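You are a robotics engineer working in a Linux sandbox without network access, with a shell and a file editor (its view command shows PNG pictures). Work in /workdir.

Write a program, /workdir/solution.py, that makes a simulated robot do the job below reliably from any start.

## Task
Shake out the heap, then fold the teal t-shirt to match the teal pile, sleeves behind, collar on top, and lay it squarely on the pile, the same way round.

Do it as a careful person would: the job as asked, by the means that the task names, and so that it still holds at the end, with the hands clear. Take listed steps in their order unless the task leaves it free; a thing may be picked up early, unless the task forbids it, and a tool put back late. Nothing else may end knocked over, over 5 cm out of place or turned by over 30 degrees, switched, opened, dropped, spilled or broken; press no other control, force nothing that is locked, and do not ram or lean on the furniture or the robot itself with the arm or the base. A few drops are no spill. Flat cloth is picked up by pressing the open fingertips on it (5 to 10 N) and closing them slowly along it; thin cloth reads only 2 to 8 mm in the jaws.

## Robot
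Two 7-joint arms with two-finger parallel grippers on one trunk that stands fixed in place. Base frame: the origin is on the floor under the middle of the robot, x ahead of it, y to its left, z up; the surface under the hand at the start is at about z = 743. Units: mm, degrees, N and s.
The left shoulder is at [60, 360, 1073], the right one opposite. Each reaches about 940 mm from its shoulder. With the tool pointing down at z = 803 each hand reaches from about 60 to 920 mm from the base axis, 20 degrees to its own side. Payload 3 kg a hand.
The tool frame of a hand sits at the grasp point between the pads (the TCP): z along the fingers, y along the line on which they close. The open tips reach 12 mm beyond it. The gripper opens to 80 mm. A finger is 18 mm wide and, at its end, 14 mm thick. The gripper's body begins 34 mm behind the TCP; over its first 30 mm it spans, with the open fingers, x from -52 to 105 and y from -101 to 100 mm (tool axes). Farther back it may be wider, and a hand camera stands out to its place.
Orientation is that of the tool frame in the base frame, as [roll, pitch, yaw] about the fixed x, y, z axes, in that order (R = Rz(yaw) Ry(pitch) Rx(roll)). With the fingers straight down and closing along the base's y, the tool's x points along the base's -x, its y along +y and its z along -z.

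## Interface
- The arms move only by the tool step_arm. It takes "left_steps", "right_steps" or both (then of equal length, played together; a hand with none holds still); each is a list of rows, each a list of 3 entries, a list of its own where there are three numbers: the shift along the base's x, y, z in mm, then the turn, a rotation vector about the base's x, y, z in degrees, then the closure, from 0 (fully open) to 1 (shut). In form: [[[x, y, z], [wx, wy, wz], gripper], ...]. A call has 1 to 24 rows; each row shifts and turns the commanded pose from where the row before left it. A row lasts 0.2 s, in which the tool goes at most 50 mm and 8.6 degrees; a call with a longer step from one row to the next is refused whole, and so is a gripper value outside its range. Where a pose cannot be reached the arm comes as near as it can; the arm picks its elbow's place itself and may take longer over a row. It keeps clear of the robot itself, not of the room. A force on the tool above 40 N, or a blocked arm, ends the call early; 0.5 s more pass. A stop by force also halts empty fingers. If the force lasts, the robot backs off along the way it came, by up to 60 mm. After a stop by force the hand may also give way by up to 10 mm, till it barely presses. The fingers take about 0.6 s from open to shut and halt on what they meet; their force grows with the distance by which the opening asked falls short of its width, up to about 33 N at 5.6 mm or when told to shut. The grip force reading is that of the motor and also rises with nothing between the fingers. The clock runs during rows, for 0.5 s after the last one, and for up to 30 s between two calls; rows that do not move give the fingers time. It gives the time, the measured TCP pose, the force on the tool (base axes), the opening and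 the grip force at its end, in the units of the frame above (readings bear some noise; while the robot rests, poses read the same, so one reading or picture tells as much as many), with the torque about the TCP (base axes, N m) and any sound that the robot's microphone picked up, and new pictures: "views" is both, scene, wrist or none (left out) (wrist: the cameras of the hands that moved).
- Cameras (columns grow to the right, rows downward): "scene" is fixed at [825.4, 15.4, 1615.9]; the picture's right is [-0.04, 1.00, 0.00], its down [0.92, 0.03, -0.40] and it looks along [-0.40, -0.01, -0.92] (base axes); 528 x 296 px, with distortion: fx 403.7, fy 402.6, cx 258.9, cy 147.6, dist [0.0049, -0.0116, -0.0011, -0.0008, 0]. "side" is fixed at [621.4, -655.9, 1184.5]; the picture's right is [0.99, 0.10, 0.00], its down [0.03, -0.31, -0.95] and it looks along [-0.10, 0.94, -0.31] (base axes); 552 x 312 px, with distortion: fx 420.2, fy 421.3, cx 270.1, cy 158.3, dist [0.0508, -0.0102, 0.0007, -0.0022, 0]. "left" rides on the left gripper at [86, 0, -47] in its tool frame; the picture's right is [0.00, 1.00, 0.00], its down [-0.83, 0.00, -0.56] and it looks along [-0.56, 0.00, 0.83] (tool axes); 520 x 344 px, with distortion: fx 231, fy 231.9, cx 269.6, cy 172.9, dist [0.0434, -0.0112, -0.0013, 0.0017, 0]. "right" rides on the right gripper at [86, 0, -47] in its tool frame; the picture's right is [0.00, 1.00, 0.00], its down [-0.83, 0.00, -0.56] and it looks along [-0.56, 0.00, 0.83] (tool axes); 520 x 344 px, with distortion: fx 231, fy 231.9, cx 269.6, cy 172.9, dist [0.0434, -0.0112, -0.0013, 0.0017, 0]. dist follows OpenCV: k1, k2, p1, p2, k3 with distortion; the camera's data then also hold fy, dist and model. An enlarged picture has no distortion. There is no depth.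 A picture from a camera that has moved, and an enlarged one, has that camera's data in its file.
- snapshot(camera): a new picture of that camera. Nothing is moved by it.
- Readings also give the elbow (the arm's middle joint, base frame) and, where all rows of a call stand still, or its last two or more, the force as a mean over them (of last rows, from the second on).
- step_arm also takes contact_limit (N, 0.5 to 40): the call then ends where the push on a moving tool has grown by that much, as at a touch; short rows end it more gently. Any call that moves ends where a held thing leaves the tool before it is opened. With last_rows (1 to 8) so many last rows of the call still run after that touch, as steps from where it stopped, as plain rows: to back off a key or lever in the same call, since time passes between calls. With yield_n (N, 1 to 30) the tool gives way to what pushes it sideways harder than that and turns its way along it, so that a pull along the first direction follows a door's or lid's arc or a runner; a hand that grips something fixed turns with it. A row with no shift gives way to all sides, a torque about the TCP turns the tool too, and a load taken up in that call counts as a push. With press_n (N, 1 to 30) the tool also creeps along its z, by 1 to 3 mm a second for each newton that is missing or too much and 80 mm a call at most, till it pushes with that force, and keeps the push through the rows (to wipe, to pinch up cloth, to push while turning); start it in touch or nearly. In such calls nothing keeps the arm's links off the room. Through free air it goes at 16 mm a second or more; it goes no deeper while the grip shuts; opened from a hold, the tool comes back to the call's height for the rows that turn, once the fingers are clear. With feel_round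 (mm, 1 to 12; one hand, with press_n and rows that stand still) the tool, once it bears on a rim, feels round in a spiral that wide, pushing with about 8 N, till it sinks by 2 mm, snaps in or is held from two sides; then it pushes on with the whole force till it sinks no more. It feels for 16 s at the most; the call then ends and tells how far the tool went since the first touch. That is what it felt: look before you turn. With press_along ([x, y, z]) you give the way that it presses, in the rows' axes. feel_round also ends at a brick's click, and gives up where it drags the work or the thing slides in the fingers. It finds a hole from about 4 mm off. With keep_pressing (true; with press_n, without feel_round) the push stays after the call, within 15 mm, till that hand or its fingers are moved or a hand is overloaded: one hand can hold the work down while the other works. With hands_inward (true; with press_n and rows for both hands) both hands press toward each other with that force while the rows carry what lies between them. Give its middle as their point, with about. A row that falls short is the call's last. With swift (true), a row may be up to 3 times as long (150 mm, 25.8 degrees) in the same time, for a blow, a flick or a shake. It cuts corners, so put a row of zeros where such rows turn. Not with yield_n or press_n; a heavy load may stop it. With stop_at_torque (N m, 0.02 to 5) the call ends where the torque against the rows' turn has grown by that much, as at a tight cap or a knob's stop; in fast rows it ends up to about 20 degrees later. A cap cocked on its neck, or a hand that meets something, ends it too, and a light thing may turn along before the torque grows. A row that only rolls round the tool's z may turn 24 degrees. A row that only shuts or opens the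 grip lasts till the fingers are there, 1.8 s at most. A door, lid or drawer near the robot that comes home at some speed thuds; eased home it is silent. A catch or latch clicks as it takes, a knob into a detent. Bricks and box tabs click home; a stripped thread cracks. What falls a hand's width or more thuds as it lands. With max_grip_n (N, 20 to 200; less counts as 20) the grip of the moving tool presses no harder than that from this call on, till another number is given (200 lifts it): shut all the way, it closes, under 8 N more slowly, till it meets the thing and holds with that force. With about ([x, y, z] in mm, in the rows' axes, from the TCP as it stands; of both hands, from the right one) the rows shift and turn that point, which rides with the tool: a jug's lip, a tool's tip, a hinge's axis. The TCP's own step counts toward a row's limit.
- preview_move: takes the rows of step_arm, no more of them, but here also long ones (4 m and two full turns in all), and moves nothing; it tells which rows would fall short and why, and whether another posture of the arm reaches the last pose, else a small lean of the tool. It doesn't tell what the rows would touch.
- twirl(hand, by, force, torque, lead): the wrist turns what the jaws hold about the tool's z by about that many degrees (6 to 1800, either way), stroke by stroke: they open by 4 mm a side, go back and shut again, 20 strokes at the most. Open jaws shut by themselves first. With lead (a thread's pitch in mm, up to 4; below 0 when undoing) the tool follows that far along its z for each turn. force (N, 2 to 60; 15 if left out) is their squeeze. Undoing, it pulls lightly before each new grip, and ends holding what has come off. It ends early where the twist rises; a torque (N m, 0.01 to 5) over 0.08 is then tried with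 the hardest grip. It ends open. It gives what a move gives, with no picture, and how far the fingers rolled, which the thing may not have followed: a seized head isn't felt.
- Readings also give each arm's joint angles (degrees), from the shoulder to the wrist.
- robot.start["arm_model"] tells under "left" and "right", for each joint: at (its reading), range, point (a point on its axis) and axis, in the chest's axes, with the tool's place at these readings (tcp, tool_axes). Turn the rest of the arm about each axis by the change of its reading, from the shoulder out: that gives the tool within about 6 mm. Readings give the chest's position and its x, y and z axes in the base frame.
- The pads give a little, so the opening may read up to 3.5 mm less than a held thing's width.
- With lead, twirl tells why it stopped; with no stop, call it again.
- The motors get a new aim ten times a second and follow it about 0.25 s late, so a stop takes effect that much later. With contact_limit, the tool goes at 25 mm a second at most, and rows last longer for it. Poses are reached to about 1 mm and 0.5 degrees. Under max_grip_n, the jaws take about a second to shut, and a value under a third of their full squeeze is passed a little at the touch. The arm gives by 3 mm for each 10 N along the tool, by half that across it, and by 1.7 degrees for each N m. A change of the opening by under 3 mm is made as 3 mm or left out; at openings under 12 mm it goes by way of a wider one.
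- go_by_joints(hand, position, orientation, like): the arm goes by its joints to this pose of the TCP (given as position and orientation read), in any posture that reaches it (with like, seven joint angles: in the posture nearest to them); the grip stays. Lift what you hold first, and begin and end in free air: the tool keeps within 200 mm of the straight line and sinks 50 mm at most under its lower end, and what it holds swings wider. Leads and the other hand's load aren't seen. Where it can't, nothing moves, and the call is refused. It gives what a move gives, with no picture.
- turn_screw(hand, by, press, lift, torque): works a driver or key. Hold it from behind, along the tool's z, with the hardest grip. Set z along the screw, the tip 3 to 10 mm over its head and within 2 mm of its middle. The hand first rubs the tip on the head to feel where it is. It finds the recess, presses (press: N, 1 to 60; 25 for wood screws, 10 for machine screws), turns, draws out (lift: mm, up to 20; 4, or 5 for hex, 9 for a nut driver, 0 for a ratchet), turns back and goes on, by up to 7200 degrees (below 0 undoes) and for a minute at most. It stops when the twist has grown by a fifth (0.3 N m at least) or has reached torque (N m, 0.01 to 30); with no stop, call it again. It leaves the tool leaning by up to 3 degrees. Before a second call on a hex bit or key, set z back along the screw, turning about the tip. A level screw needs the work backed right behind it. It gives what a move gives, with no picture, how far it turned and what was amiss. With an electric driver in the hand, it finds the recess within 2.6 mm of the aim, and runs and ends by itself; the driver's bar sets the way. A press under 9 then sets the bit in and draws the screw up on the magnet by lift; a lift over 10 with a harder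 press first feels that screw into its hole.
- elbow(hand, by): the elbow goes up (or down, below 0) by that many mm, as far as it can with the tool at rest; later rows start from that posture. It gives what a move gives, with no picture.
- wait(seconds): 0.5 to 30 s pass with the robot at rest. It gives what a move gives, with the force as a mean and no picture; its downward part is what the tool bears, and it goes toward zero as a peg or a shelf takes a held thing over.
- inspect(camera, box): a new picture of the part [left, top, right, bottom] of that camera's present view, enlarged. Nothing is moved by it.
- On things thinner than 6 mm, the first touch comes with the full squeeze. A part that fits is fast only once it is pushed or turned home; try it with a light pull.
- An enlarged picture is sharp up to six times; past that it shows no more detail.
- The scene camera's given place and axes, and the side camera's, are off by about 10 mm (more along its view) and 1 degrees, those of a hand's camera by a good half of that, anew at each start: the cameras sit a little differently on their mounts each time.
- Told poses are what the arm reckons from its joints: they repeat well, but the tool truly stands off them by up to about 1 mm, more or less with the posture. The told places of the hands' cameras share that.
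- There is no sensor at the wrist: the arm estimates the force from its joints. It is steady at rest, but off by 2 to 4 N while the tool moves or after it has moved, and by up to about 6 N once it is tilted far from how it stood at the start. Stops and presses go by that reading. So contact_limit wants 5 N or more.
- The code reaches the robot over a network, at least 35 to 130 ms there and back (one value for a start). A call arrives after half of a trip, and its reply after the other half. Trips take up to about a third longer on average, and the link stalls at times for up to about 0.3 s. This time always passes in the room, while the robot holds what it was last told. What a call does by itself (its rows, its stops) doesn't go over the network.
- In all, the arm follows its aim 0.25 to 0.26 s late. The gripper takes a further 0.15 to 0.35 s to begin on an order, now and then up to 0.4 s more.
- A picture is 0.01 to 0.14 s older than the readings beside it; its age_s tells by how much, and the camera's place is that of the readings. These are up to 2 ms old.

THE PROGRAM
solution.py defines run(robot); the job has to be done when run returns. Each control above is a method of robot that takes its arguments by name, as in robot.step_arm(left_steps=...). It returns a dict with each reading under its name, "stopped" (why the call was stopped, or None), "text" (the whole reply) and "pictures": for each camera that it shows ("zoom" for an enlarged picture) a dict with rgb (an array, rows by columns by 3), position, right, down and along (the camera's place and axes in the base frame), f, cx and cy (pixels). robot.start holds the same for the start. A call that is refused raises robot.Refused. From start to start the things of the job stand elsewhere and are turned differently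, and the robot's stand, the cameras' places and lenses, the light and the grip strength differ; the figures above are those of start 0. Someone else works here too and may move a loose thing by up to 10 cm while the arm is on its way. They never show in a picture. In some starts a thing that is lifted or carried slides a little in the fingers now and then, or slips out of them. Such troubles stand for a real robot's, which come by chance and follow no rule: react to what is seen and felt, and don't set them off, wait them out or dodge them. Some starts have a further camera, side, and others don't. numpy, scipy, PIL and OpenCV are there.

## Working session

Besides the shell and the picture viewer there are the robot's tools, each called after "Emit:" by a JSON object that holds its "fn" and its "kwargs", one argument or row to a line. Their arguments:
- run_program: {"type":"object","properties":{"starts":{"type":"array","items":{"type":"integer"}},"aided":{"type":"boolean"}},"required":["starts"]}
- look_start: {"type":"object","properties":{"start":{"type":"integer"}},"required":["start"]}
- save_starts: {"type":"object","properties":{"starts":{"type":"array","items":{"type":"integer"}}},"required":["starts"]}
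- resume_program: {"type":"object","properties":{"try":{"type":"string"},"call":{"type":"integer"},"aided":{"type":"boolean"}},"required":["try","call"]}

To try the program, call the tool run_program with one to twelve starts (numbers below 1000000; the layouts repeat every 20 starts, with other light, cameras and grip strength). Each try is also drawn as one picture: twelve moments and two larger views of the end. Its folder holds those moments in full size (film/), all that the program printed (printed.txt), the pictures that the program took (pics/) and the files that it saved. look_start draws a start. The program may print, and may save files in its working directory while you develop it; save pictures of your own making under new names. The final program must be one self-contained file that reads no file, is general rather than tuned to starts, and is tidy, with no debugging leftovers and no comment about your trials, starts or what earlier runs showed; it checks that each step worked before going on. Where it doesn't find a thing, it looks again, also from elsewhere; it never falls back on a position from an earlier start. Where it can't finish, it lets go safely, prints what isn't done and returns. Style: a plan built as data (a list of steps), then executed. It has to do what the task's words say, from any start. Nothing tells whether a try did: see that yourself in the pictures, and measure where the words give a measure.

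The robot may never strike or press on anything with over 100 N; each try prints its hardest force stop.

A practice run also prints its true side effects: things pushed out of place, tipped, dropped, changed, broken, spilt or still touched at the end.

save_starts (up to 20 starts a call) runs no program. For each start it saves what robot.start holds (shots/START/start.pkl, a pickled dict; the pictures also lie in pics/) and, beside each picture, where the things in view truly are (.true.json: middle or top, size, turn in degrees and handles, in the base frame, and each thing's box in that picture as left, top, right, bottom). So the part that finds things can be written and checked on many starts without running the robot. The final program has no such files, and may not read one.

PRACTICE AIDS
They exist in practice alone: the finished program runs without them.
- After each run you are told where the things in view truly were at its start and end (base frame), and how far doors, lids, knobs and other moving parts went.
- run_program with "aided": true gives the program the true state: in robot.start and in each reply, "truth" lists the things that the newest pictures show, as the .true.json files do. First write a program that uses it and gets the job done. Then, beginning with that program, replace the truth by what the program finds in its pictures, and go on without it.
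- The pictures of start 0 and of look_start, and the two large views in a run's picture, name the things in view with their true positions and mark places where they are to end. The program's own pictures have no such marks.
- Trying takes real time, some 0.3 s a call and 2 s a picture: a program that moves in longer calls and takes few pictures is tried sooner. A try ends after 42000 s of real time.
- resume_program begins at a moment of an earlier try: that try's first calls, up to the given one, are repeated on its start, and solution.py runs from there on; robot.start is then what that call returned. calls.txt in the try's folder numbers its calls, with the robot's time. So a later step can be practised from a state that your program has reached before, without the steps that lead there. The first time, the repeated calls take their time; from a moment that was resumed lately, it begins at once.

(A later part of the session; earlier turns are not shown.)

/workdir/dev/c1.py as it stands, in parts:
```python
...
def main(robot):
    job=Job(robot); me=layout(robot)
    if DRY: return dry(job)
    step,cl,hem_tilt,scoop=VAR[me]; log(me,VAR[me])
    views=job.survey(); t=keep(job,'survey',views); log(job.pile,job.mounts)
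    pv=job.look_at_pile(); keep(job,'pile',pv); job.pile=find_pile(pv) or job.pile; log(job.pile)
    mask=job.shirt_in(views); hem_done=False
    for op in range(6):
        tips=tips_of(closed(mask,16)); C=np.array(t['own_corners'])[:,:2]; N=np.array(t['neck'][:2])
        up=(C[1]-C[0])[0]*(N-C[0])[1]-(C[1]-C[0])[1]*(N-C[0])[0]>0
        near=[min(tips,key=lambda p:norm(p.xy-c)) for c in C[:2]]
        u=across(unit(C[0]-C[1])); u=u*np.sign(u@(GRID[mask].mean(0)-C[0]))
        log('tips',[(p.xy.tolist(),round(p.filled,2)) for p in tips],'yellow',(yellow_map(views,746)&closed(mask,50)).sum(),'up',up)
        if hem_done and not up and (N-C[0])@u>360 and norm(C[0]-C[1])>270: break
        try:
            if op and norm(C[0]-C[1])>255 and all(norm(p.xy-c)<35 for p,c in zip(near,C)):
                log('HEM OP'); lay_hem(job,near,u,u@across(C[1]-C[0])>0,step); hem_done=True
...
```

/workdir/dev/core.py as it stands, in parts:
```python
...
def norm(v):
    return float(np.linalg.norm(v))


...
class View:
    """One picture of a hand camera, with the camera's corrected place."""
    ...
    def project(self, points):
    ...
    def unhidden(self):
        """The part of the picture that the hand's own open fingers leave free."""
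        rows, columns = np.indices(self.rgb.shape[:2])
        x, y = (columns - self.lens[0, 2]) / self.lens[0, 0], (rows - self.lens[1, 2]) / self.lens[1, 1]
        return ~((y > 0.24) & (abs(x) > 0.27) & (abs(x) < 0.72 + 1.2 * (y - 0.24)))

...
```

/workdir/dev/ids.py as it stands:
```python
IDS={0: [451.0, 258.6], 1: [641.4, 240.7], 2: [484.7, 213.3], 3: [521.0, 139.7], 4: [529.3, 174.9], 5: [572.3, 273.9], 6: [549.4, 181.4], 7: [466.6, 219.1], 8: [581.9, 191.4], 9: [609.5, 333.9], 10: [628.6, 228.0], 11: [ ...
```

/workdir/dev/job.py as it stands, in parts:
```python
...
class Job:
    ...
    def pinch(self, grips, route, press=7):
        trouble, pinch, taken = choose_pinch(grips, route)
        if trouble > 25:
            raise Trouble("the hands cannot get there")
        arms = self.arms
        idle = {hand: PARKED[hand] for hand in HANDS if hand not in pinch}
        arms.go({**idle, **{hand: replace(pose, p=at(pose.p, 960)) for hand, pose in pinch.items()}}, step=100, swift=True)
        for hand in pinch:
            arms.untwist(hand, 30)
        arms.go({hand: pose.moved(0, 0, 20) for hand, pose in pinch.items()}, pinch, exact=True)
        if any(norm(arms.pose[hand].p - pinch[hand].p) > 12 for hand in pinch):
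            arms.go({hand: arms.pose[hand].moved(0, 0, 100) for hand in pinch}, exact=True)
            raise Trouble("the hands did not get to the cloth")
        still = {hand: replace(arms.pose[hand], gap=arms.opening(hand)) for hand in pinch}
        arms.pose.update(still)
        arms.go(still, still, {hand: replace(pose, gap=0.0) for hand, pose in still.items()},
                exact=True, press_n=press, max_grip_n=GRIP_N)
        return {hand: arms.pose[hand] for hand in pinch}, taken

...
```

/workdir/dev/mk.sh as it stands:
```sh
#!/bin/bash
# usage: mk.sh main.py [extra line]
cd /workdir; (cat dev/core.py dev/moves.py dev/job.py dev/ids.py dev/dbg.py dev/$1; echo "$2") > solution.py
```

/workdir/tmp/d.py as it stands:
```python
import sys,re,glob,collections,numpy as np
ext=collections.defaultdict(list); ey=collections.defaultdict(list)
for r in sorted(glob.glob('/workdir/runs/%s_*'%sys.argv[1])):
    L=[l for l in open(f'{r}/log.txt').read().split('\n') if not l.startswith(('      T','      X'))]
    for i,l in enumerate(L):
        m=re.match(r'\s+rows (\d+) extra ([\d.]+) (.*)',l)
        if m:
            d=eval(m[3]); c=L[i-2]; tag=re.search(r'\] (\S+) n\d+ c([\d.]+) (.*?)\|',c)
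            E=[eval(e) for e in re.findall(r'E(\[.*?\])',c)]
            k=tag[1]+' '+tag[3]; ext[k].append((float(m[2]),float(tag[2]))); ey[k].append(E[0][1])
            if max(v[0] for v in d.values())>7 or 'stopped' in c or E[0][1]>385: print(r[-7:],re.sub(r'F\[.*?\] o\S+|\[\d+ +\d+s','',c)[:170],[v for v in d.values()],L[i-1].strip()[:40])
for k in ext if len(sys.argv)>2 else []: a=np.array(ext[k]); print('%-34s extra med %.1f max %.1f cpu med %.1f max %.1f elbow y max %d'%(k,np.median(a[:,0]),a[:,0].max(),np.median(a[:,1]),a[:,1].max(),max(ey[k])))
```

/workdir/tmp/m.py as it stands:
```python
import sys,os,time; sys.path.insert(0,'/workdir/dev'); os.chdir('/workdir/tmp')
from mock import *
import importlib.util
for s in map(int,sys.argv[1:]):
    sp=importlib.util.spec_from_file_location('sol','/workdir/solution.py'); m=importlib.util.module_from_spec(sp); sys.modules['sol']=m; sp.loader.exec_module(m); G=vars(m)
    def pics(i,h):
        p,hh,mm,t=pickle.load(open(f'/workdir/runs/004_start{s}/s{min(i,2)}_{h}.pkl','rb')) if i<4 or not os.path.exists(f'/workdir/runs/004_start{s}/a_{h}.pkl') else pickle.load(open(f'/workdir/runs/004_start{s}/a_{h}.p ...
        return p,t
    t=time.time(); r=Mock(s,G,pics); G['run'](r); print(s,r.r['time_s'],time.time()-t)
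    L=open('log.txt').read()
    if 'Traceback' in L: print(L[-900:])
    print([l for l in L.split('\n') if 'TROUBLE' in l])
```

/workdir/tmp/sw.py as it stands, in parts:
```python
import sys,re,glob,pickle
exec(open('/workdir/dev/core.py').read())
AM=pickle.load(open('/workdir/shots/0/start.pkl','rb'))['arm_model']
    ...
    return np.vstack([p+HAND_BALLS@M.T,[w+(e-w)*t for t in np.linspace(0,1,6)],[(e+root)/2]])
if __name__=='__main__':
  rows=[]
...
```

```bash
cd /workdir && python3 tmp/d.py 018 | cut -c1-330; tail -22 runs/018_start7/log.txt | cut -c1-220; grep -c untwist runs/018*/log.txt; grep TROUBLE runs/018*/log.txt;  python3 tmp/sw.py 018 0 2 1 9| grep -E 'onto_pile' | grep -v pinch | cut -c1-200
```

```text
_start0    22.0] lay_hem/spread n11 c0.2 swift | l [485, -4, 1099.0]  E[187, 288, 1365] | r [702, -166, 1102.8]  E[260, -354, 1331]  [(130, 0, [16.0, 0.0]), (137, 0, [8.0, -24.0])] J [[14, 13, 28, 97, -2, 87, -14], [-13, 
_start0    29.3] lay_hem/spread n11 c0.3 swift | l [400, 30, 1214.4]  E[156, 300, 1379] | r [708, 110, 1186.9]  E[355, -311, 1205]  [(85, 0, [48.0, -8.0]), (2, 0, [0.0, -40.0])] J [[15, 6, 24, 89, 14, 116, 42], [-7, 64
_start0   131.0] dry/onto_pile n5 c0.0 swift | l [471, 346, 1058.8]  E[190, 394, 1371] | r [534, 213, 1057.6]  E[200, -201, 1322]  [(2, -65, [48.0, 0.0]), (1, 115, [0.0, -28.0])] J [[-39, 12, 43, 110, -3, 110, -58], [50
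_start1    59.0] lay_hem/spread n11 c0.3 swift | l [404, 9, 1220.7]  E[158, 290, 1377] | r [718, 20, 1217.4]  E[332, -338, 1252]  [(108, 0, [48.0, -8.0]), (96, 0, [0.0, -40.0])] J [[27, 7, 13, 86, 14, 115, 43], [-12, 5
_start2    24.0] lay_hem/spread n13 c0.1 swift | l [475, -5, 1130.2]  E[180, 287, 1368] | r [700, -143, 1140.0]  E[263, -370, 1329]  [(102, 0, [16.0, 0.0]), (94, 0, [8.0, -24.0])] J [[16, 12, 27, 94, 0, 93, -4], [-20, 27
_start2    32.9] lay_hem/spread n11 c0.4 swift | l [399, 41, 1210.0]  E[154, 303, 1380] | r [709, 109, 1186.0]  E[360, -314, 1193]  [(74, 0, [48.0, -8.0]), (1, 0, [0.0, -40.0])] J [[15, 5, 22, 91, 14, 117, 41], [-7, 68
_start3    58.3] lay_hem/spread n11 c0.3 swift | l [412, -70, 1170.3]  E[163, 271, 1370] | r [728, -71, 1150.2]  E[320, -397, 1267]  [(182, 0, [48.0, -8.0]), (185, 0, [0.0, -40.0])] J [[33, 10, 13, 90, 14, 97, 46], [-26, 4
_start7    55.0] lay_hem/spread n11 c0.2 swift | l [404, 7, 1221.0]  E[161, 292, 1376] | r [718, 20, 1217.4]  E[338, -342, 1244]  [(110, 0, [48.0, -8.0]), (96, 0, [0.0, -40.0])] J [[20, 8, 21, 86, 13, 115, 44], [-13, 5
_start9    48.4] lay_hem/spread n13 c0.1 swift | l [480, 1, 1123.1]  E[175, 283, 1369] | r [701, -142, 1139.7]  E[259, -364, 1332]  [(113, 0, [16.0, 0.0]), (94, 0, [8.0, -24.0])] J [[23, 11, 17, 95, 1, 92, -11], [-18, 2
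_start9    57.0] lay_hem/spread n11 c0.3 swift | l [400, 30, 1213.9]  E[151, 292, 1379] | r [709, 112, 1184.9]  E[355, -314, 1206]  [(86, 0, [48.0, -8.0]), (1, 0, [0.0, -40.0])] J [[35, 6, 2, 89, 15, 117, 40], [-7, 63,
_start9   135.1] dry/onto_pile n10 c0.0 swift | l [745, 443, 854.6]  E[324, 399, 1262] | r [676, 301, 905.0]  E[294, -136, 1113]  [(1, -97, [0.0, -16.0]), (1, 83, [-24.0, -36.0])] J [[-11, 40, 8, 93, -28, 49, -82], [41, 
_start9   137.6] onto_pile/let_go n4 c0.0  | l [745, 441, 978.0]  E[286, 420, 1301] | r [678, 300, 1028.9]  E[286, -146, 1174]  [(1, -97, [0.0, -16.0]), (2, 83, [-24.0, -36.0])] J [[-24, 32, 25, 90, -33, 64, -82], [41,
_start9   140.6] look_at_pile/views_from n7 c0.0 swift | l [696, 379, 1039.7]  E[323, 387, 1265] | r [600, -300, 1129.8]  E[213, -342, 1361]  [(2, 0, [28.0, 0.0]), (0, 0, [24.0, 0.0])] J [[-10, 40, 13, 64, -8, 106, 2], [9, 14
      rows 4 extra 1.1 {'left': (1, -180, [-32.0, -12.0]), 'right': (0, 0, [32.0, 4.0])}
[66   372s  109.5] dry/views_from n12 c0.1 swift | l [570, 59, 1170.2] F[1.8, -2.1, 0.9] o80.0 E[244, 261, 1324] | r [570, -240, 1170.0] F[0.8, -1.4, 0.1] o80.0 E[206, -331, 1363] 
      J [[32, 25, -8, 67, 15, 113, 27], [12, 13, -1, 85, 6, 110, 11]]
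      T [[677, 20, 744], [697, -30, 745], [680, -139, 744], [612, 15, 744], [669, -53, 800]] open 0.18 top 860.0
      rows 12 extra 0.8 {'left': (1, 0, [28.0, 0.0]), 'right': (0, 0, [28.0, 0.0])}
Traceback (most recent call last):
  File "solution.py", line 839, in run
    try: main(Spy(robot,9000))
         ~~~~^^^^^^^^^^^^^^^^^
  File "solution.py", line 798, in main
    if DRY: return dry(job)
                   ~~~^^^^^
  File "solution.py", line 795, in dry
    job.views_from(LOOKS[0]); onto_pile(job,Box(vec(H[0],-385+305),u,210,189),15,50,14,7); job.look_at_pile()
                              ~~~~~~~~~^^^^^^^^^^^^^^^^^^^^^^^^^^^^^^^^^^^^^^^^^^^^^^^^^^
  File "solution.py", line 773, in onto_pile
    lift,travel,way=stages(*job.pinch(grips,lambda p,t:sum(stages(p,t),[]),press))
                            ~~~~~~~~~^^^^^^^^^^^^^^^^^^^^^^^^^^^^^^^^^^^^^^^^^^^^
  File "solution.py", line 617, in pinch
    raise Trouble("the hands cannot get there")
<run_path>.Trouble: the hands cannot get there

runs/018_start0/log.txt:5
runs/018_start1/log.txt:4
runs/018_start2/log.txt:5
runs/018_start3/log.txt:6
runs/018_start7/log.txt:3
runs/018_start9/log.txt:5
t0 dry/onto_pile        n11 [ 9 -2] planar [154 101] true [154 101] [[563, -17, 1067], [618, -146, 1067]] [[8, 16, 32], [28, 6, -14]]
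t0 onto_pile/untwist    n 0 [ 0 -2] planar [147 100] true [147 100] [[561, -17, 1065], [618, -146, 1067]] [[36, 14, 1], [28, 6, -14]]
t0 dry/onto_pile        n 5 [ 9 -1] planar [ 85 134] true [ 85 134] [[468, 345, 1056], [524, 218, 1049]] [[-39, 12, 43], [50, 26, -2]]
t0 onto_pile/untwist    n 0 [ 0 -1] planar [ 88 135] true [ 88 135] [[468, 349, 1063], [524, 218, 1049]] [[0, 8, 1], [50, 26, -2]]
t0 dry/onto_pile        n11 [-4  9] planar [ 97 144] true [ 97 144] [[658, 438, 858], [678, 281, 918]] [[3, 27, -8], [39, 65, 10]]
t0 onto_pile/let_go     n 4 [-2  4] planar [ 96 144] true [ 96 144] [[656, 436, 977], [669, 282, 1018]] [[3, 15, -7], [41, 56, 5]]
t1 dry/onto_pile        n10 [12  0] planar [153 130] true [153 130] [[593, -18, 1060], [583, -161, 1062]] [[8, 22, 32], [1, 0, 13]]
t1 onto_pile/untwist    n 0 [0 0] planar [149 133] true [149 133] [[596, -16, 1064], [583, -161, 1062]] [[35, 19, 0], [1, 0, 13]]
t1 dry/onto_pile        n 5 [-1  9] planar [ 74 138] true [ 73 137] [[487, 365, 1055], [473, 221, 1062]] [[16, 7, -11], [29, 21, 26]]
t1 dry/onto_pile        n11 [-6 11] planar [ 89 135] true [ 89 135] [[694, 353, 854], [676, 205, 850]] [[11, 32, -11], [34, 62, 12]]
t1 onto_pile/let_go     n 4 [-4 10] planar [ 93 138] true [ 93 138] [[694, 349, 980], [679, 202, 978]] [[12, 20, -12], [33, 52, 13]]
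t2 dry/onto_pile        n11 [ 9 -1] planar [166 112] true [166 112] [[565, -15, 1070], [622, -158, 1066]] [[6, 16, 34], [25, 6, -12]]
t2 onto_pile/untwist    n 0 [ 0 -1] planar [158 110] true [158 110] [[560, -16, 1059], [620, -160, 1059]] [[36, 14, 1], [25, 6, -12]]
t2 dry/onto_pile        n 5 [-2  0] planar [ 98 147] true [ 98 147] [[503, 313, 1058], [566, 172, 1065]] [[15, 9, -11], [44, 24, -1]]
t2 dry/onto_pile        n11 [-6 10] planar [115 163] true [115 163] [[694, 397, 855], [698, 243, 902]] [[8, 32, -12], [35, 64, 11]]
t2 onto_pile/let_go     n 4 [-5  5] planar [135 186] true [135 186] [[693, 402, 982], [709, 234, 1028]] [[9, 20, -14], [36, 54, 6]]
t9 dry/onto_pile        n10 [12  0] planar [157 139] true [157 139] [[599, -9, 1058], [583, -161, 1062]] [[8, 22, 31], [2, 0, 12]]
t9 onto_pile/untwist    n 0 [0 0] planar [147 133] true [147 133] [[596, -16, 1064], [583, -161, 1062]] [[35, 19, 0], [2, 0, 12]]
t9 dry/onto_pile        n 7 [-3 14] planar [ 82 143] true [ 80 138] [[542, 472, 1059], [519, 318, 1051]] [[7, 11, -16], [40, 43, 20]]
t9 dry/onto_pile        n10 [ 5 10] planar [ 69 157] true [ 69 160] [[748, 446, 859], [677, 301, 902]] [[-11, 40, 8], [41, 69, 11]]
t9 onto_pile/let_go     n 4 [13  9] planar [ 69 150] true [ 69 157] [[746, 451, 983], [671, 305, 1020]] [[-24, 32, 25], [41, 58, 11]]
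```

```bash
cd /workdir && sed -i 's/        if trouble > 25:/        log("trouble",trouble)\n        if trouble > 70:/' dev/job.py && dev/mk.sh c1.py "DRY=True; VIEWS=None" && ls runs | grep 004 | tr '\n' ' ' && for s in 7 10 5; do python3 tmp/m.py $s; grep trouble tmp/log.txt | tr '\n' ' '; done
```

```text
004_start0 004_start1 004_start10 004_start13 004_start18 004_start2 004_start3 004_start4 004_start5 004_start7 004_start8 004_start9 7 89.9 6.595816612243652
[]
trouble 0.0 trouble 0.0 trouble 0.0 trouble 0.0 trouble 23.055417740796997 trouble 26.874955319381115 10 87.95000000000002 8.132789373397827
[]
trouble 0.0 trouble 0.0925730215654994 trouble 0.0 trouble 0.0 trouble 5.155716437291744 trouble 6.289616638884127 5 91.95000000000003 6.687695503234863
[]
trouble 0.0 trouble 0.0 trouble 0.0 trouble 0.0 trouble 23.055417740796997 trouble 11.556751250520279 
```

```bash
cd /workdir && sed -i 's/Spy(robot,9000)/Spy(robot,11000)/' dev/c1.py && dev/mk.sh c1.py "DRY=False" && python3 tmp/m.py 4 && grep -E 'OP|FOLD|trouble|Box' tmp/log.txt | cut -c1-150 | head -20
```

```text
4 126.75000000000003 13.440824508666992
[]
Box(middle=array([646., 289.]), along=array([ 1.0000000e+00, -2.4492936e-16]), length=214.0, width=176.0) {'left': array([ 9.35370038,  4.0893931 , -4
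Box(middle=array([651., 292.]), along=array([ 1.0000000e+00, -2.4492936e-16]), length=224.0, width=186.0)
OP (Tip(xy=array([ 740., -140.]), out=array([ 0.52336256, -0.8521101 ]), filled=0.32007235288619995), Tip(xy=array([626.,  64.]), out=array([0.0383456
trouble 0.0
HEM OP
trouble 0.0
HEM OP
trouble 0.0
HEM OP
trouble 0.0
HEM OP
trouble 0.0
HEM OP
trouble 0.0
```

Emit:
{"fn": "run_program", "kwargs": {
  "starts": [0,1,3,6,14,16,4,8,9,2,5,10],
  "aided": true
}}

```text
start 0: the program ran to its end; ended at 190 s after 114 calls; force stops 0; side effects: tee is still touched; picture: runs/019_start0/film.png
truly, at the start (base frame, mm): teal t-shirt middle [673.0, 22.0, 775.0], its own corners (two of the hem, then the upper outer ends) [[594.0, 17.0, 744.0], [666.0, 27.0, 744.0], [722.0, -76.0, 744.0], [618.0, 99.0, 744.0]], the middle of its top edge [757.0, 1.0, 748.0], 20% lying open; folded teal t-shirt middle [617.0, 334.0, 771.0], turned -65.0 degrees; folded teal t-shirt middle [624.0, 340.0, 750.0], turned -68.0 degrees
truly, at the end (base frame, mm): teal t-shirt middle [558.0, -23.0, 799.0], its own corners (two of the hem, then the upper outer ends) [[560.0, 3.0, 1025.0], [519.0, 53.0, 755.0], [517.0, -3.0, 744.0], [622.0, -23.0, 760.0]], the middle of its top edge [621.0, 59.0, 747.0], 19% lying open; folded teal t-shirt middle [617.0, 334.0, 771.0], turned -65.0 degrees; folded teal t-shirt middle [624.0, 340.0, 750.0], turned -68.0 degrees
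error

start 1: the program ran to its end; ended at 169 s after 97 calls; force stops 0; side effects: none; picture: runs/019_start1/film.png
truly, at the start (base frame, mm): teal t-shirt middle [673.0, -27.0, 775.0], its own corners (two of the hem, then the upper outer ends) [[594.0, -32.0, 744.0], [666.0, -23.0, 744.0], [722.0, -126.0, 744.0], [618.0, 49.0, 744.0]], the middle of its top edge [757.0, -49.0, 748.0], 20% lying open; folded teal t-shirt middle [609.0, 280.0, 771.0], turned -95.0 degrees; folded teal t-shirt middle [619.0, 278.0, 750.0], turned -98.0 degrees; wicker basket middle [945.0, 343.0, 785.0], turned -90.0 degrees; gift tray middle [592.0, -577.0, 755.0], turned -90.0 degrees
truly, at the end (base frame, mm): teal t-shirt middle [580.0, 294.0, 793.0], its own corners (two of the hem, then the upper outer ends) [[738.0, 353.0, 794.0], [587.0, 386.0, 742.0], [608.0, 246.0, 793.0], [431.0, 302.0, 741.0]], the middle of its top edge [630.0, 183.0, 781.0], 34% lying open; folded teal t-shirt middle [609.0, 280.0, 771.0], turned -95.0 degrees; folded teal t-shirt middle [619.0, 278.0, 750.0], turned -98.0 degrees

start 3: the program ran to its end; ended at 145 s after 93 calls; force stops 0; side effects: none; picture: runs/019_start3/film.png
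truly, at the start (base frame, mm): teal t-shirt middle [673.0, -28.0, 775.0], its own corners (two of the hem, then the upper outer ends) [[594.0, -33.0, 744.0], [666.0, -23.0, 744.0], [722.0, -126.0, 744.0], [618.0, 49.0, 744.0]], the middle of its top edge [757.0, -49.0, 748.0], 20% lying open; folded teal t-shirt middle [591.0, 284.0, 771.0], turned -99.0 degrees; folded teal t-shirt middle [601.0, 281.0, 750.0], turned -101.0 degrees
truly, at the end (base frame, mm): teal t-shirt middle [566.0, 278.0, 797.0], its own corners (two of the hem, then the upper outer ends) [[712.0, 361.0, 782.0], [561.0, 366.0, 785.0], [562.0, 230.0, 788.0], [460.0, 277.0, 752.0]], the middle of its top edge [648.0, 176.0, 778.0], 31% lying open; folded teal t-shirt middle [591.0, 284.0, 771.0], turned -99.0 degrees; folded teal t-shirt middle [601.0, 281.0, 750.0], turned -101.0 degrees; wicker basket middle [935.0, 336.0, 785.0], turned -87.0 degrees

start 6: the program ran to its end; ended at 178 s after 95 calls; force stops 0; side effects: none; picture: runs/019_start6/film.png
truly, at the start (base frame, mm): teal t-shirt middle [673.0, -28.0, 775.0], its own corners (two of the hem, then the upper outer ends) [[594.0, -33.0, 744.0], [666.0, -23.0, 744.0], [722.0, -126.0, 744.0], [618.0, 49.0, 744.0]], the middle of its top edge [757.0, -49.0, 748.0], 20% lying open; folded teal t-shirt middle [620.0, 288.0, 771.0], turned -103.0 degrees; folded teal t-shirt middle [629.0, 286.0, 750.0], turned -105.0 degrees
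truly, at the end (base frame, mm): teal t-shirt middle [599.0, 286.0, 790.0], its own corners (two of the hem, then the upper outer ends) [[733.0, 294.0, 810.0], [698.0, 219.0, 797.0], [606.0, 253.0, 792.0], [469.0, 307.0, 741.0]], the middle of its top edge [603.0, 200.0, 802.0], 36% lying open; folded teal t-shirt middle [626.0, 285.0, 771.0], turned -103.0 degrees; folded teal t-shirt middle [634.0, 284.0, 750.0], turned -105.0 degrees

start 14: the simulator could not run this start; take another

start 16: the simulator could not run this start; take another

start 4: the program ran to its end; ended at 148 s after 87 calls; force stops 0; side effects: none; picture: runs/019_start4/film.png
truly, at the start (base frame, mm): teal t-shirt middle [667.0, -46.0, 775.0], its own corners (two of the hem, then the upper outer ends) [[746.0, -41.0, 744.0], [674.0, -51.0, 744.0], [618.0, 52.0, 744.0], [722.0, -123.0, 744.0]], the middle of its top edge [583.0, -24.0, 748.0], 20% lying open; folded teal t-shirt middle [643.0, 288.0, 771.0], turned -90.0 degrees; folded teal t-shirt middle [653.0, 291.0, 750.0], turned -93.0 degrees; gift tray middle [592.0, -577.0, 755.0], turned -90.0 degrees
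truly, at the end (base frame, mm): teal t-shirt middle [557.0, -99.0, 758.0], its own corners (two of the hem, then the upper outer ends) [[631.0, -43.0, 745.0], [451.0, -6.0, 746.0], [570.0, -86.0, 759.0], [546.0, -64.0, 768.0]], the middle of its top edge [543.0, 31.0, 745.0], 31% lying open; folded teal t-shirt middle [643.0, 288.0, 771.0], turned -90.0 degrees; folded teal t-shirt middle [653.0, 291.0, 750.0], turned -93.0 degrees
error

start 8: the program ran to its end; ended at 165 s after 101 calls; force stops 0; side effects: none; picture: runs/019_start8/film.png
truly, at the start (base frame, mm): teal t-shirt middle [667.0, -46.0, 775.0], its own corners (two of the hem, then the upper outer ends) [[746.0, -41.0, 744.0], [674.0, -51.0, 744.0], [618.0, 52.0, 744.0], [722.0, -123.0, 744.0]], the middle of its top edge [583.0, -24.0, 748.0], 20% lying open; folded teal t-shirt middle [618.0, 276.0, 771.0], turned -69.0 degrees; folded teal t-shirt middle [626.0, 285.0, 750.0], turned -71.0 degrees
truly, at the end (base frame, mm): teal t-shirt middle [425.0, -89.0, 749.0], its own corners (two of the hem, then the upper outer ends) [[349.0, -354.0, 748.0], [536.0, -132.0, 758.0], [366.0, 157.0, 743.0], [622.0, -181.0, 749.0]], the middle of its top edge [476.0, 42.0, 743.0], 51% lying open; folded teal t-shirt middle [618.0, 276.0, 771.0], turned -69.0 degrees; folded teal t-shirt middle [626.0, 285.0, 750.0], turned -71.0 degrees

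start 9: the program ran to its end; ended at 180 s after 102 calls; force stops 0; side effects: none; picture: runs/019_start9/film.png
truly, at the start (base frame, mm): teal t-shirt middle [667.0, 4.0, 775.0], its own corners (two of the hem, then the upper outer ends) [[746.0, 9.0, 744.0], [674.0, -1.0, 744.0], [618.0, 102.0, 744.0], [722.0, -73.0, 744.0]], the middle of its top edge [583.0, 26.0, 748.0], 20% lying open; folded teal t-shirt middle [655.0, 375.0, 771.0], turned -96.0 degrees; folded teal t-shirt middle [665.0, 372.0, 750.0], turned -99.0 degrees; gift tray middle [592.0, -527.0, 755.0], turned -90.0 degrees
truly, at the end (base frame, mm): teal t-shirt middle [537.0, -87.0, 748.0], its own corners (two of the hem, then the upper outer ends) [[650.0, -285.0, 745.0], [361.0, -274.0, 742.0], [349.0, 62.0, 750.0], [637.0, -2.0, 764.0]], the middle of its top edge [594.0, 91.0, 745.0], 77% lying open

start 2: the simulator could not run this start; take another

start 5: the program ran to its end; ended at 233 s after 131 calls; force stops 0; side effects: none; picture: runs/019_start5/film.png
truly, at the start (base frame, mm): teal t-shirt middle [669.0, -23.0, 778.0], its own corners (two of the hem, then the upper outer ends) [[677.0, 20.0, 744.0], [697.0, -30.0, 745.0], [680.0, -139.0, 744.0], [612.0, 16.0, 744.0]], the middle of its top edge [669.0, -53.0, 800.0], 18% lying open; folded teal t-shirt middle [659.0, 283.0, 771.0], turned -93.0 degrees; folded teal t-shirt middle [669.0, 283.0, 750.0], turned -96.0 degrees
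truly, at the end (base frame, mm): teal t-shirt middle [612.0, 262.0, 793.0], its own corners (two of the hem, then the upper outer ends) [[751.0, 377.0, 792.0], [747.0, 249.0, 804.0], [623.0, 211.0, 802.0], [473.0, 247.0, 742.0]], the middle of its top edge [638.0, 179.0, 794.0], 35% lying open; folded teal t-shirt middle [659.0, 283.0, 771.0], turned -93.0 degrees; folded teal t-shirt middle [669.0, 283.0, 750.0], turned -96.0 degrees

start 10: the program ran to its end; ended at 163 s after 98 calls; force stops 0; side effects: none; picture: runs/019_start10/film.png
truly, at the start (base frame, mm): teal t-shirt middle [669.0, -23.0, 778.0], its own corners (two of the hem, then the upper outer ends) [[677.0, 20.0, 744.0], [697.0, -30.0, 745.0], [680.0, -139.0, 744.0], [612.0, 16.0, 744.0]], the middle of its top edge [669.0, -53.0, 800.0], 18% lying open; folded teal t-shirt middle [633.0, 301.0, 771.0], turned -86.0 degrees; folded teal t-shirt middle [645.0, 308.0, 750.0], turned -88.0 degrees; wicker basket middle [945.0, 343.0, 785.0], turned -90.0 degrees
truly, at the end (base frame, mm): teal t-shirt middle [604.0, 283.0, 795.0], its own corners (two of the hem, then the upper outer ends) [[706.0, 423.0, 785.0], [751.0, 249.0, 784.0], [638.0, 290.0, 805.0], [449.0, 271.0, 743.0]], the middle of its top edge [671.0, 208.0, 799.0], 33% lying open; folded teal t-shirt middle [633.0, 301.0, 771.0], turned -86.0 degrees; folded teal t-shirt middle [645.0, 308.0, 750.0], turned -88.0 degrees
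```

```bash
cd /workdir && ls runs/019_start1 runs/019_start14 runs/019_start2 | head -70; for s in 14 16 2; do tail -3 runs/019_start$s/log.txt | cut -c1-200; done; for s in 0 1 3 6 4 8 9 5 10; do echo == $s; grep -E '^(OP|HEM|TROUBLE|LOOK|span|FOLD|late)' runs/019_start$s/log.txt | cut -c1-22 | tr '\n' ';'; grep -E '^\[' runs/019_start$s/log.txt | tail -1 | cut -c1-30; done
```

```text
runs/019_start1:
L01_survey.pkl
L02_pile.pkl
L03_op0.pkl
L04_op1.pkl
L05_side1.pkl
L06_side-1.pkl
L07_half.pkl
L08_pile.pkl
L09_end.pkl
calls.txt
film
film.png
log.txt
pics
printed.txt
solution.py

runs/019_start14:
L01_survey.pkl
L02_pile.pkl
L03_op0.pkl
L04_op1.pkl
L05_side1.pkl
log.txt
pics
printed.txt
solution.py

runs/019_start2:
L01_survey.pkl
L02_pile.pkl
L03_op0.pkl
L04_op1.pkl
L05_op2.pkl
log.txt
pics
printed.txt
solution.py
[59  5069s  103.9] fold_side n6 c0.0 swift | l [507, 22, 769.6] F[1.4, 0.9, 3.7] o3.2 E[237, 198, 1295] | r [596, -260, 769.0] F[0.6, 1.1, 1.5] o3.2 E[288, -311, 1301] 
      J [[45, 33, -7, 125, 2, 20, 41], [13, 31, -2, 128, 3, 17, 6]]
      T [[627, -265, 761], [466, -270, 757], [487, 37, 748], [514, 22, 757], [501, 120, 745]] open 0.42 top 781.0
[59  3833s   99.8] fold_side/pinch n5 c0.0  | l [677, 44, 761.4] F[0.8, 1.0, 0.6] o30.2 E[333, 244, 1209] | r [638, -262, 762.0] F[0.3, -0.7, 1.7] o29.9 E[307, -295, 1276] 
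      J [[21, 51, 7, 90, -8, 40, -57], [17, 37, -7, 117, 9, 27, 92]]
      T [[664, -292, 751], [470, -286, 760], [517, 28, 765], [675, 19, 744], [507, 124, 746]] open 0.69 top 777.0
[58  5281s  109.2] spread/pinch n5 c0.0  | l [706, -17, 763.7] F[-0.2, -0.2, 2.0] o33.1 E[362, 243, 1111] | r [592, -74, 764.1] F[-0.2, -0.9, 5.8] o33.6 E[272, -213, 1273] 
      J [[16, 70, 20, 56, -6, 66, -121], [38, 38, -10, 119, -27, 16, 80]]
      T [[702, -60, 791], [719, -38, 744], [580, -72, 744], [665, -79, 767], [649, -13, 744]] open 0.13 top 850.0
== 0
OP (Tip(xy=array([798.;TROUBLE the cloth is n;LOOK 3 op0 {'name': 't;OP (Tip(xy=array([728.;span 494.7014209571550;LOOK 4 op1 {'name': 't;OP (Tip(xy=array([566.;span 492.7001585099811;LOOK 5 op2 {'name': 't;HEM OP;span 295.8146195358499;LOOK 6 op3 {'name': 't;FOLD 1 [ 491. -281.] [;LOOK 7 side1 {'name': ;FOLD -1 [ 491. -281.] ;LOOK 8 side-1 {'name':;LOOK 9 half {'name': ';[114  7823s  189.6] onto_pile 
== 1
OP (Tip(xy=array([ 724;span 421.2007386881976;LOOK 3 op0 {'name': 't;HEM OP;span 267.2172093550108;LOOK 4 op1 {'name': 't;FOLD 1 [ 507.  -285.5];LOOK 5 side1 {'name': ;FOLD -1 [ 507.  -285.5;LOOK 6 side-1 {'name':;LOOK 7 half {'name': ';[95  6904s  169.1] views_from 
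== 3
OP (Tip(xy=array([ 722;span 442.1000990971043;LOOK 3 op0 {'name': 't;HEM OP;span 294.4315910607129;LOOK 4 op1 {'name': 't;FOLD 1 [ 524. -282.] [;LOOK 5 side1 {'name': ;FOLD -1 [ 524. -282.] ;LOOK 6 side-1 {'name':;LOOK 7 half {'name': ';[91  6402s  144.5] views_from 
== 6
OP (Tip(xy=array([ 722;span 447.1003920712766;LOOK 3 op0 {'name': 't;HEM OP;span 292.2999999999999;LOOK 4 op1 {'name': 't;FOLD 1 [ 518.5 -293. ];LOOK 5 side1 {'name': ;FOLD -1 [ 518.5 -293. ;LOOK 6 side-1 {'name':;LOOK 7 half {'name': ';[93  7716s  177.8] views_from 
== 4
OP (Tip(xy=array([ 738;span 450.1000973815089;LOOK 3 op0 {'name': 't;HEM OP;span 294.2065316089779;LOOK 4 op1 {'name': 't;FOLD 1 [ 559.  -307.5];LOOK 5 side1 {'name': ;FOLD -1 [ 559.  -307.5;LOOK 6 side-1 {'name':;LOOK 7 half {'name': ';[87  6021s  148.0] onto_pile n
== 8
OP (Tip(xy=array([ 736;span 446.3008836997807;LOOK 3 op0 {'name': 't;HEM OP;TROUBLE the cloth is n;LOOK 4 op1 {'name': 't;OP (Tip(xy=array([848.;span 497.7006278198997;LOOK 5 op2 {'name': 't;OP (Tip(xy=array([ 594;span 482.5008190084218;LOOK 6 op3 {'name': 't;HEM OP;TROUBLE the cloth is n;LOOK 7 op4 {'name': 't;OP (Tip(xy=array([ 772;span 523.4;LOOK 8 op5 {'name': 't;[99  7215s  165.1] look/views_
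== 9
OP (Tip(xy=array([738.;span 444.6000109505036;LOOK 3 op0 {'name': 't;HEM OP;TROUBLE the cloth is n;LOOK 4 op1 {'name': 't;OP (Tip(xy=array([ 674;span 309.2999999999999;LOOK 5 op2 {'name': 't;OP (Tip(xy=array([ 650;span 454.0005257507764;LOOK 6 op3 {'name': 't;OP (Tip(xy=array([ 550;span 318.4038740692971;LOOK 7 op4 {'name': 't;HEM OP;span 297.7615211739509;LOOK 8 op5 {'name': 't;[100  7351s  179.6] look/views
== 5
OP (Tip(xy=array([ 666;span 435.3416086086349;LOOK 3 op0 {'name': 't;HEM OP;span 257.6501437047643;LOOK 4 op1 {'name': 't;OP (Tip(xy=array([476.;span 447.1006970153715;LOOK 5 op2 {'name': 't;HEM OP;span 309.7050357081779;LOOK 6 op3 {'name': 't;FOLD 1 [ 510. -278.] [;LOOK 7 side1 {'name': ;FOLD -1 [ 510. -278.] ;LOOK 8 side-1 {'name':;LOOK 9 half {'name': ';[129  9507s  232.4] views_from
== 10
OP (Tip(xy=array([ 672;span 457.1023982032068;LOOK 3 op0 {'name': 't;HEM OP;span 262.0030839242507;LOOK 4 op1 {'name': 't;FOLD 1 [ 516.  -284.5];LOOK 5 side1 {'name': ;FOLD -1 [ 516.  -284.5;LOOK 6 side-1 {'name':;LOOK 7 half {'name': ';[96  7616s  163.0] views_from 
```

View /workdir/runs/019_start1/film.png

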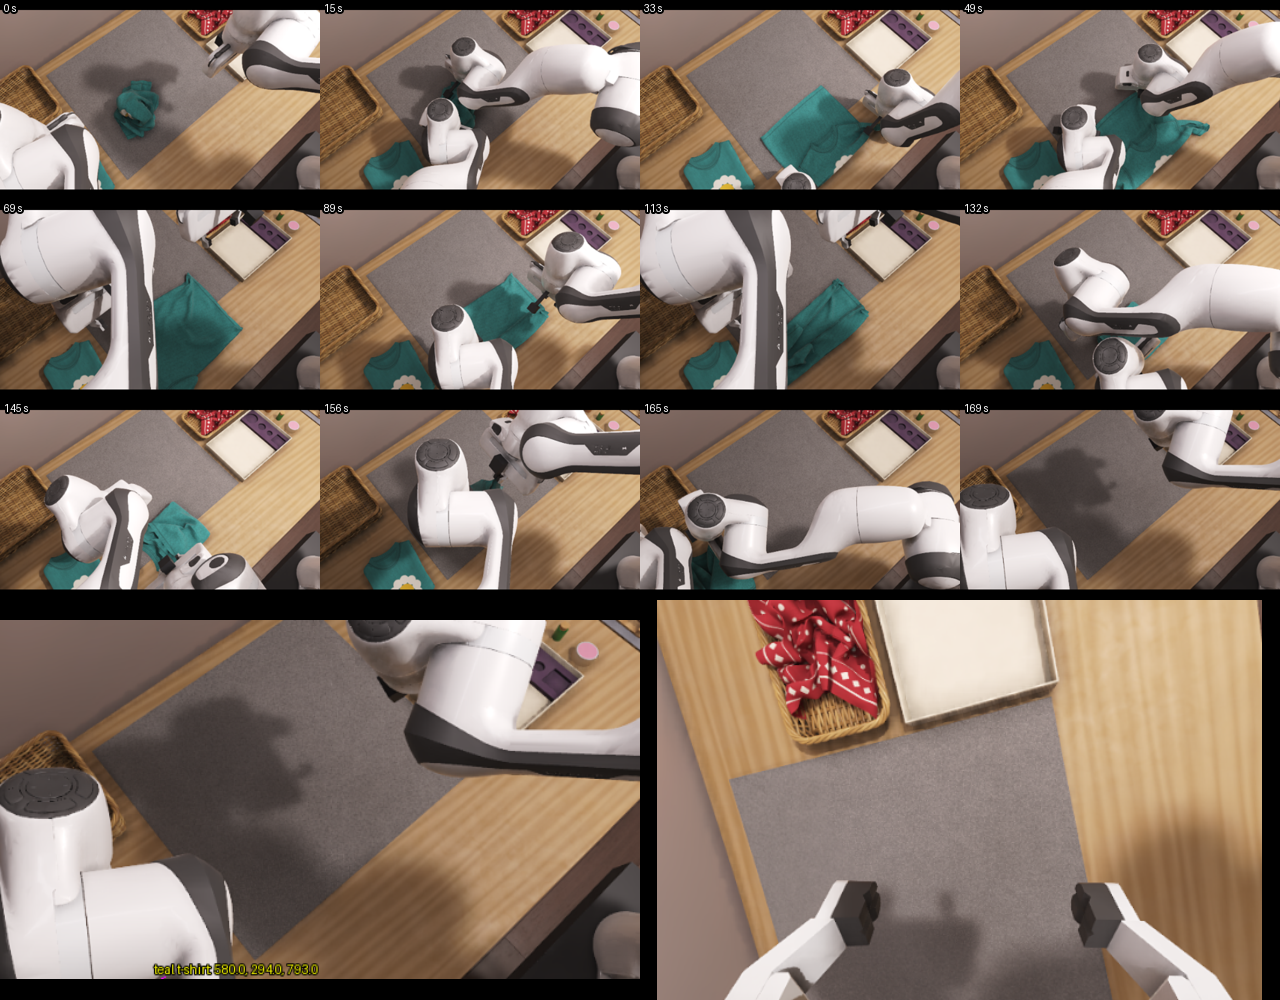

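```bash
cd /workdir && cat > dev/top.py <<'E'
"""usage: top.py run starts(comma) namepattern [scale] -> v/t.png"""
import sys,glob,pickle,re
exec(open('/workdir/dev/core.py').read())
def load(f):
    vs,t=pickle.load(open(f,'rb')); out=[]
    for d in vs:
        v=View.__new__(View); v.__dict__.update(d); out.append(v)
    return out,next((q for q in t or [] if q['name']=='teal t-shirt'),None)
def top(views,z,c,half,res=1.0):
    xs=np.arange(c[0]+half[0],c[0]-half[0],-res); ys=np.arange(c[1]+half[1],c[1]-half[1],-res)
    P=np.stack(np.meshgrid(xs,ys,indexing='ij')+(np.full((len(xs),len(ys)),z),),-1)
    acc=np.zeros(P.shape[:2]+(3,)); W=np.zeros(P.shape[:2])
    for v in views:
        px=v.project(P).astype(np.float32)
        ok=cv2.remap(v.unhidden().astype(np.float32),px[...,0],px[...,1],cv2.INTER_LINEAR)>0.99
        d=P-v.place; r=np.linalg.norm(d,axis=-1); w=ok*(-d[...,2]/r)**8/(r/400)**16
        acc+=w[...,None]*cv2.remap(v.rgb,px[...,0],px[...,1],cv2.INTER_CUBIC); W+=w
    im=(acc/np.maximum(W,1e-30)[...,None]); im=(255*(im/255)**0.75).astype(np.uint8)
    return np.ascontiguousarray(im),lambda p:(int((c[1]+half[1]-p[1])/res),int((c[0]+half[0]-p[0])/res))
def sheet(ims,cols):
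    while len(ims)%cols: ims.append(np.zeros_like(ims[0]))
    return np.vstack([np.hstack(ims[i:i+cols]) for i in range(0,len(ims),cols)])
if __name__=='__main__':
    ims=[]; res=float(sys.argv[4]) if len(sys.argv)>4 else 1.6; half=eval(sys.argv[5]) if len(sys.argv)>5 else (300,320)
    for s in sys.argv[2].split(','):
        for f in sorted(glob.glob(f'/workdir/runs/{sys.argv[1]}_start{s}/L*.pkl')):
            if not re.search(sys.argv[3],f.split('/')[-1]): continue
            views,t=load(f); pile='pile' in f or 'end' in f
            c=(630,300) if pile else (t['middle'][0],t['middle'][1]) if t and 'middle' in t else (560,-100)
            im,px=top(views[:1] if pile else views,785 if pile else 748,c,half,res)
            if t and not 'pile' in f:
                for p,n in zip(t['own_corners']+[t['neck']],['H1','H2','S1','S2','N']): cv2.circle(im,px(p),2,(255,0,0),-1); cv2.putText(im,n,px(p),0,0.35,(255,255,0),1)
            cv2.putText(im,'%s %s %d,%d'%(s,f.split('/')[-1][:-4],c[0],c[1]),(3,12),0,0.42,(255,255,255),1); ims.append(im)
    cv2.imwrite('/workdir/v/t.png',sheet(ims,max(1,min(len(ims),1650//ims[0].shape[1])))[...,::-1])
E
grep -m1 LOOK runs/019_start1/log.txt; python3 dev/top.py 019 1,3,6 'op|side|half' 1.9 '(290,310)'
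```

```text
LOOK 3 op0 {'name': 'teal t-shirt', 'centre': [446.0, -78.0, 748.0], 'corners': [[334.0, -312.0, 746.0], [637.0, -228.0, 749.0], [625.0, 87.0, 754.0], [366.0, 128.0, 750.0]], 'top_z': 775.0, 'own_corners': [[625.0, 87.0, 754.0], [637.0, -228.0, 749.0], [342.0, -299.0, 752.0], [387.0, 115.0, 741.0]], 'lies_open': 0.65, 'neck': [477.0, -93.0, 747.0]}
```

View /workdir/v/t.png

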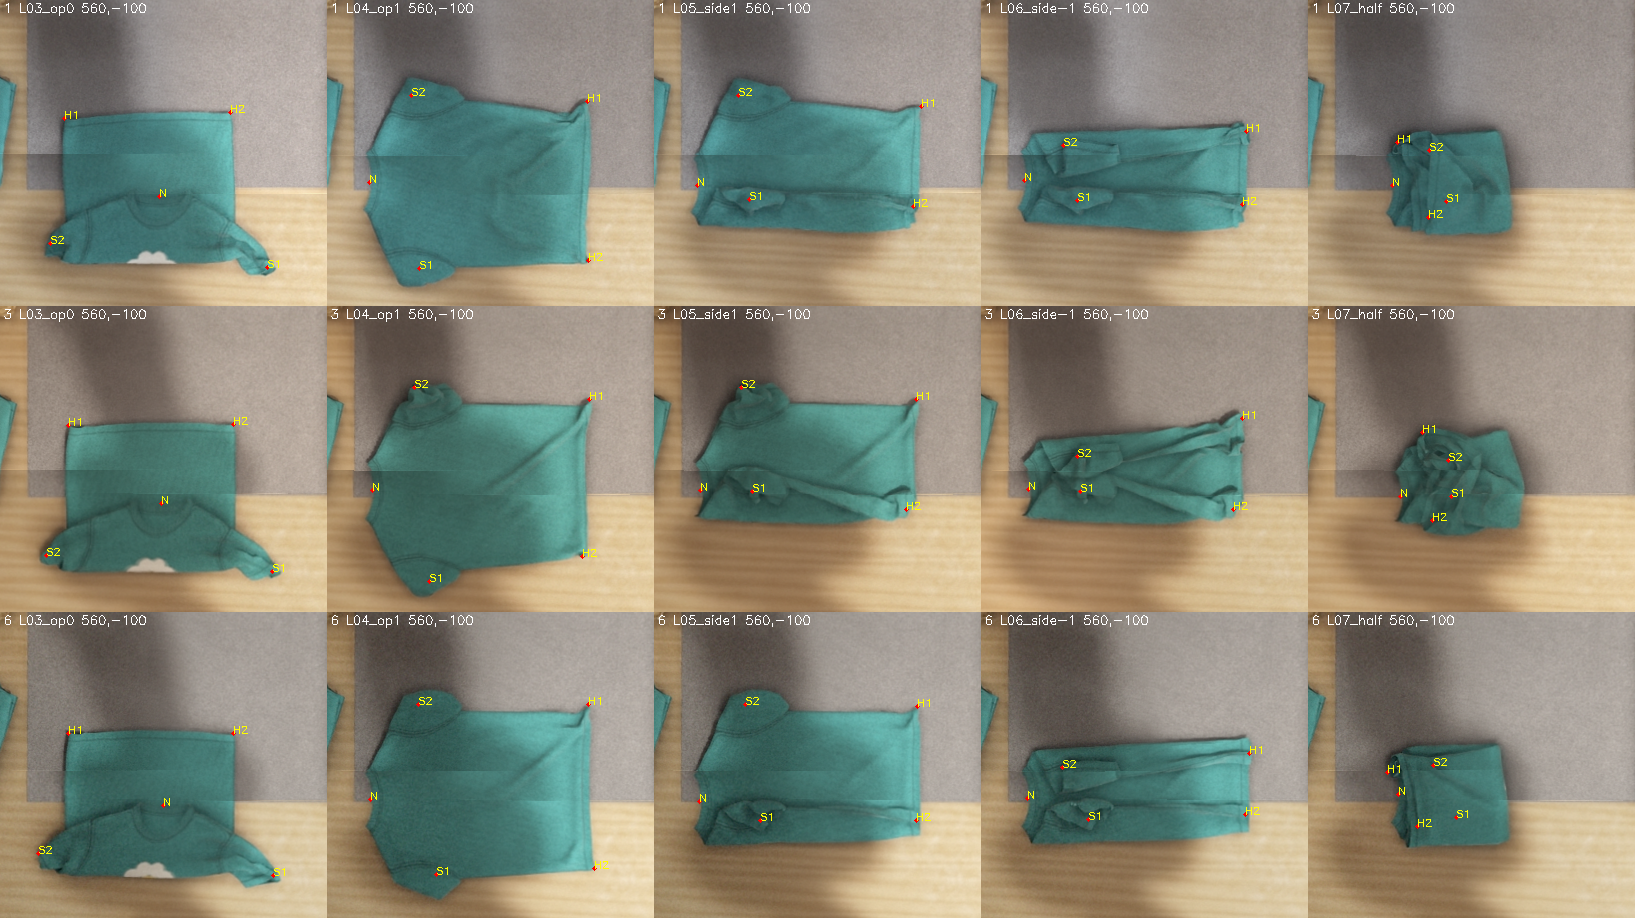

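```bash
cd /workdir && sed -i "s/(t\['middle'\]\[0\],t\['middle'\]\[1\]) if t and 'middle' in t else (560,-100)/(560,-80)/" dev/top.py && python3 dev/top.py 019 0,4,5,10 'op|side|half' 2.3 '(290,310)'; cp v/t.png v/t1.png; python3 dev/top.py 019 1,3,6,5,10 'end' 0.9 '(220,220)'; cp v/t.png v/t2.png;  python3 dev/top.py 019 8,9,14,16,2 'op|side|half' 2.3 '(290,310)'
```

```text
(no output)
```

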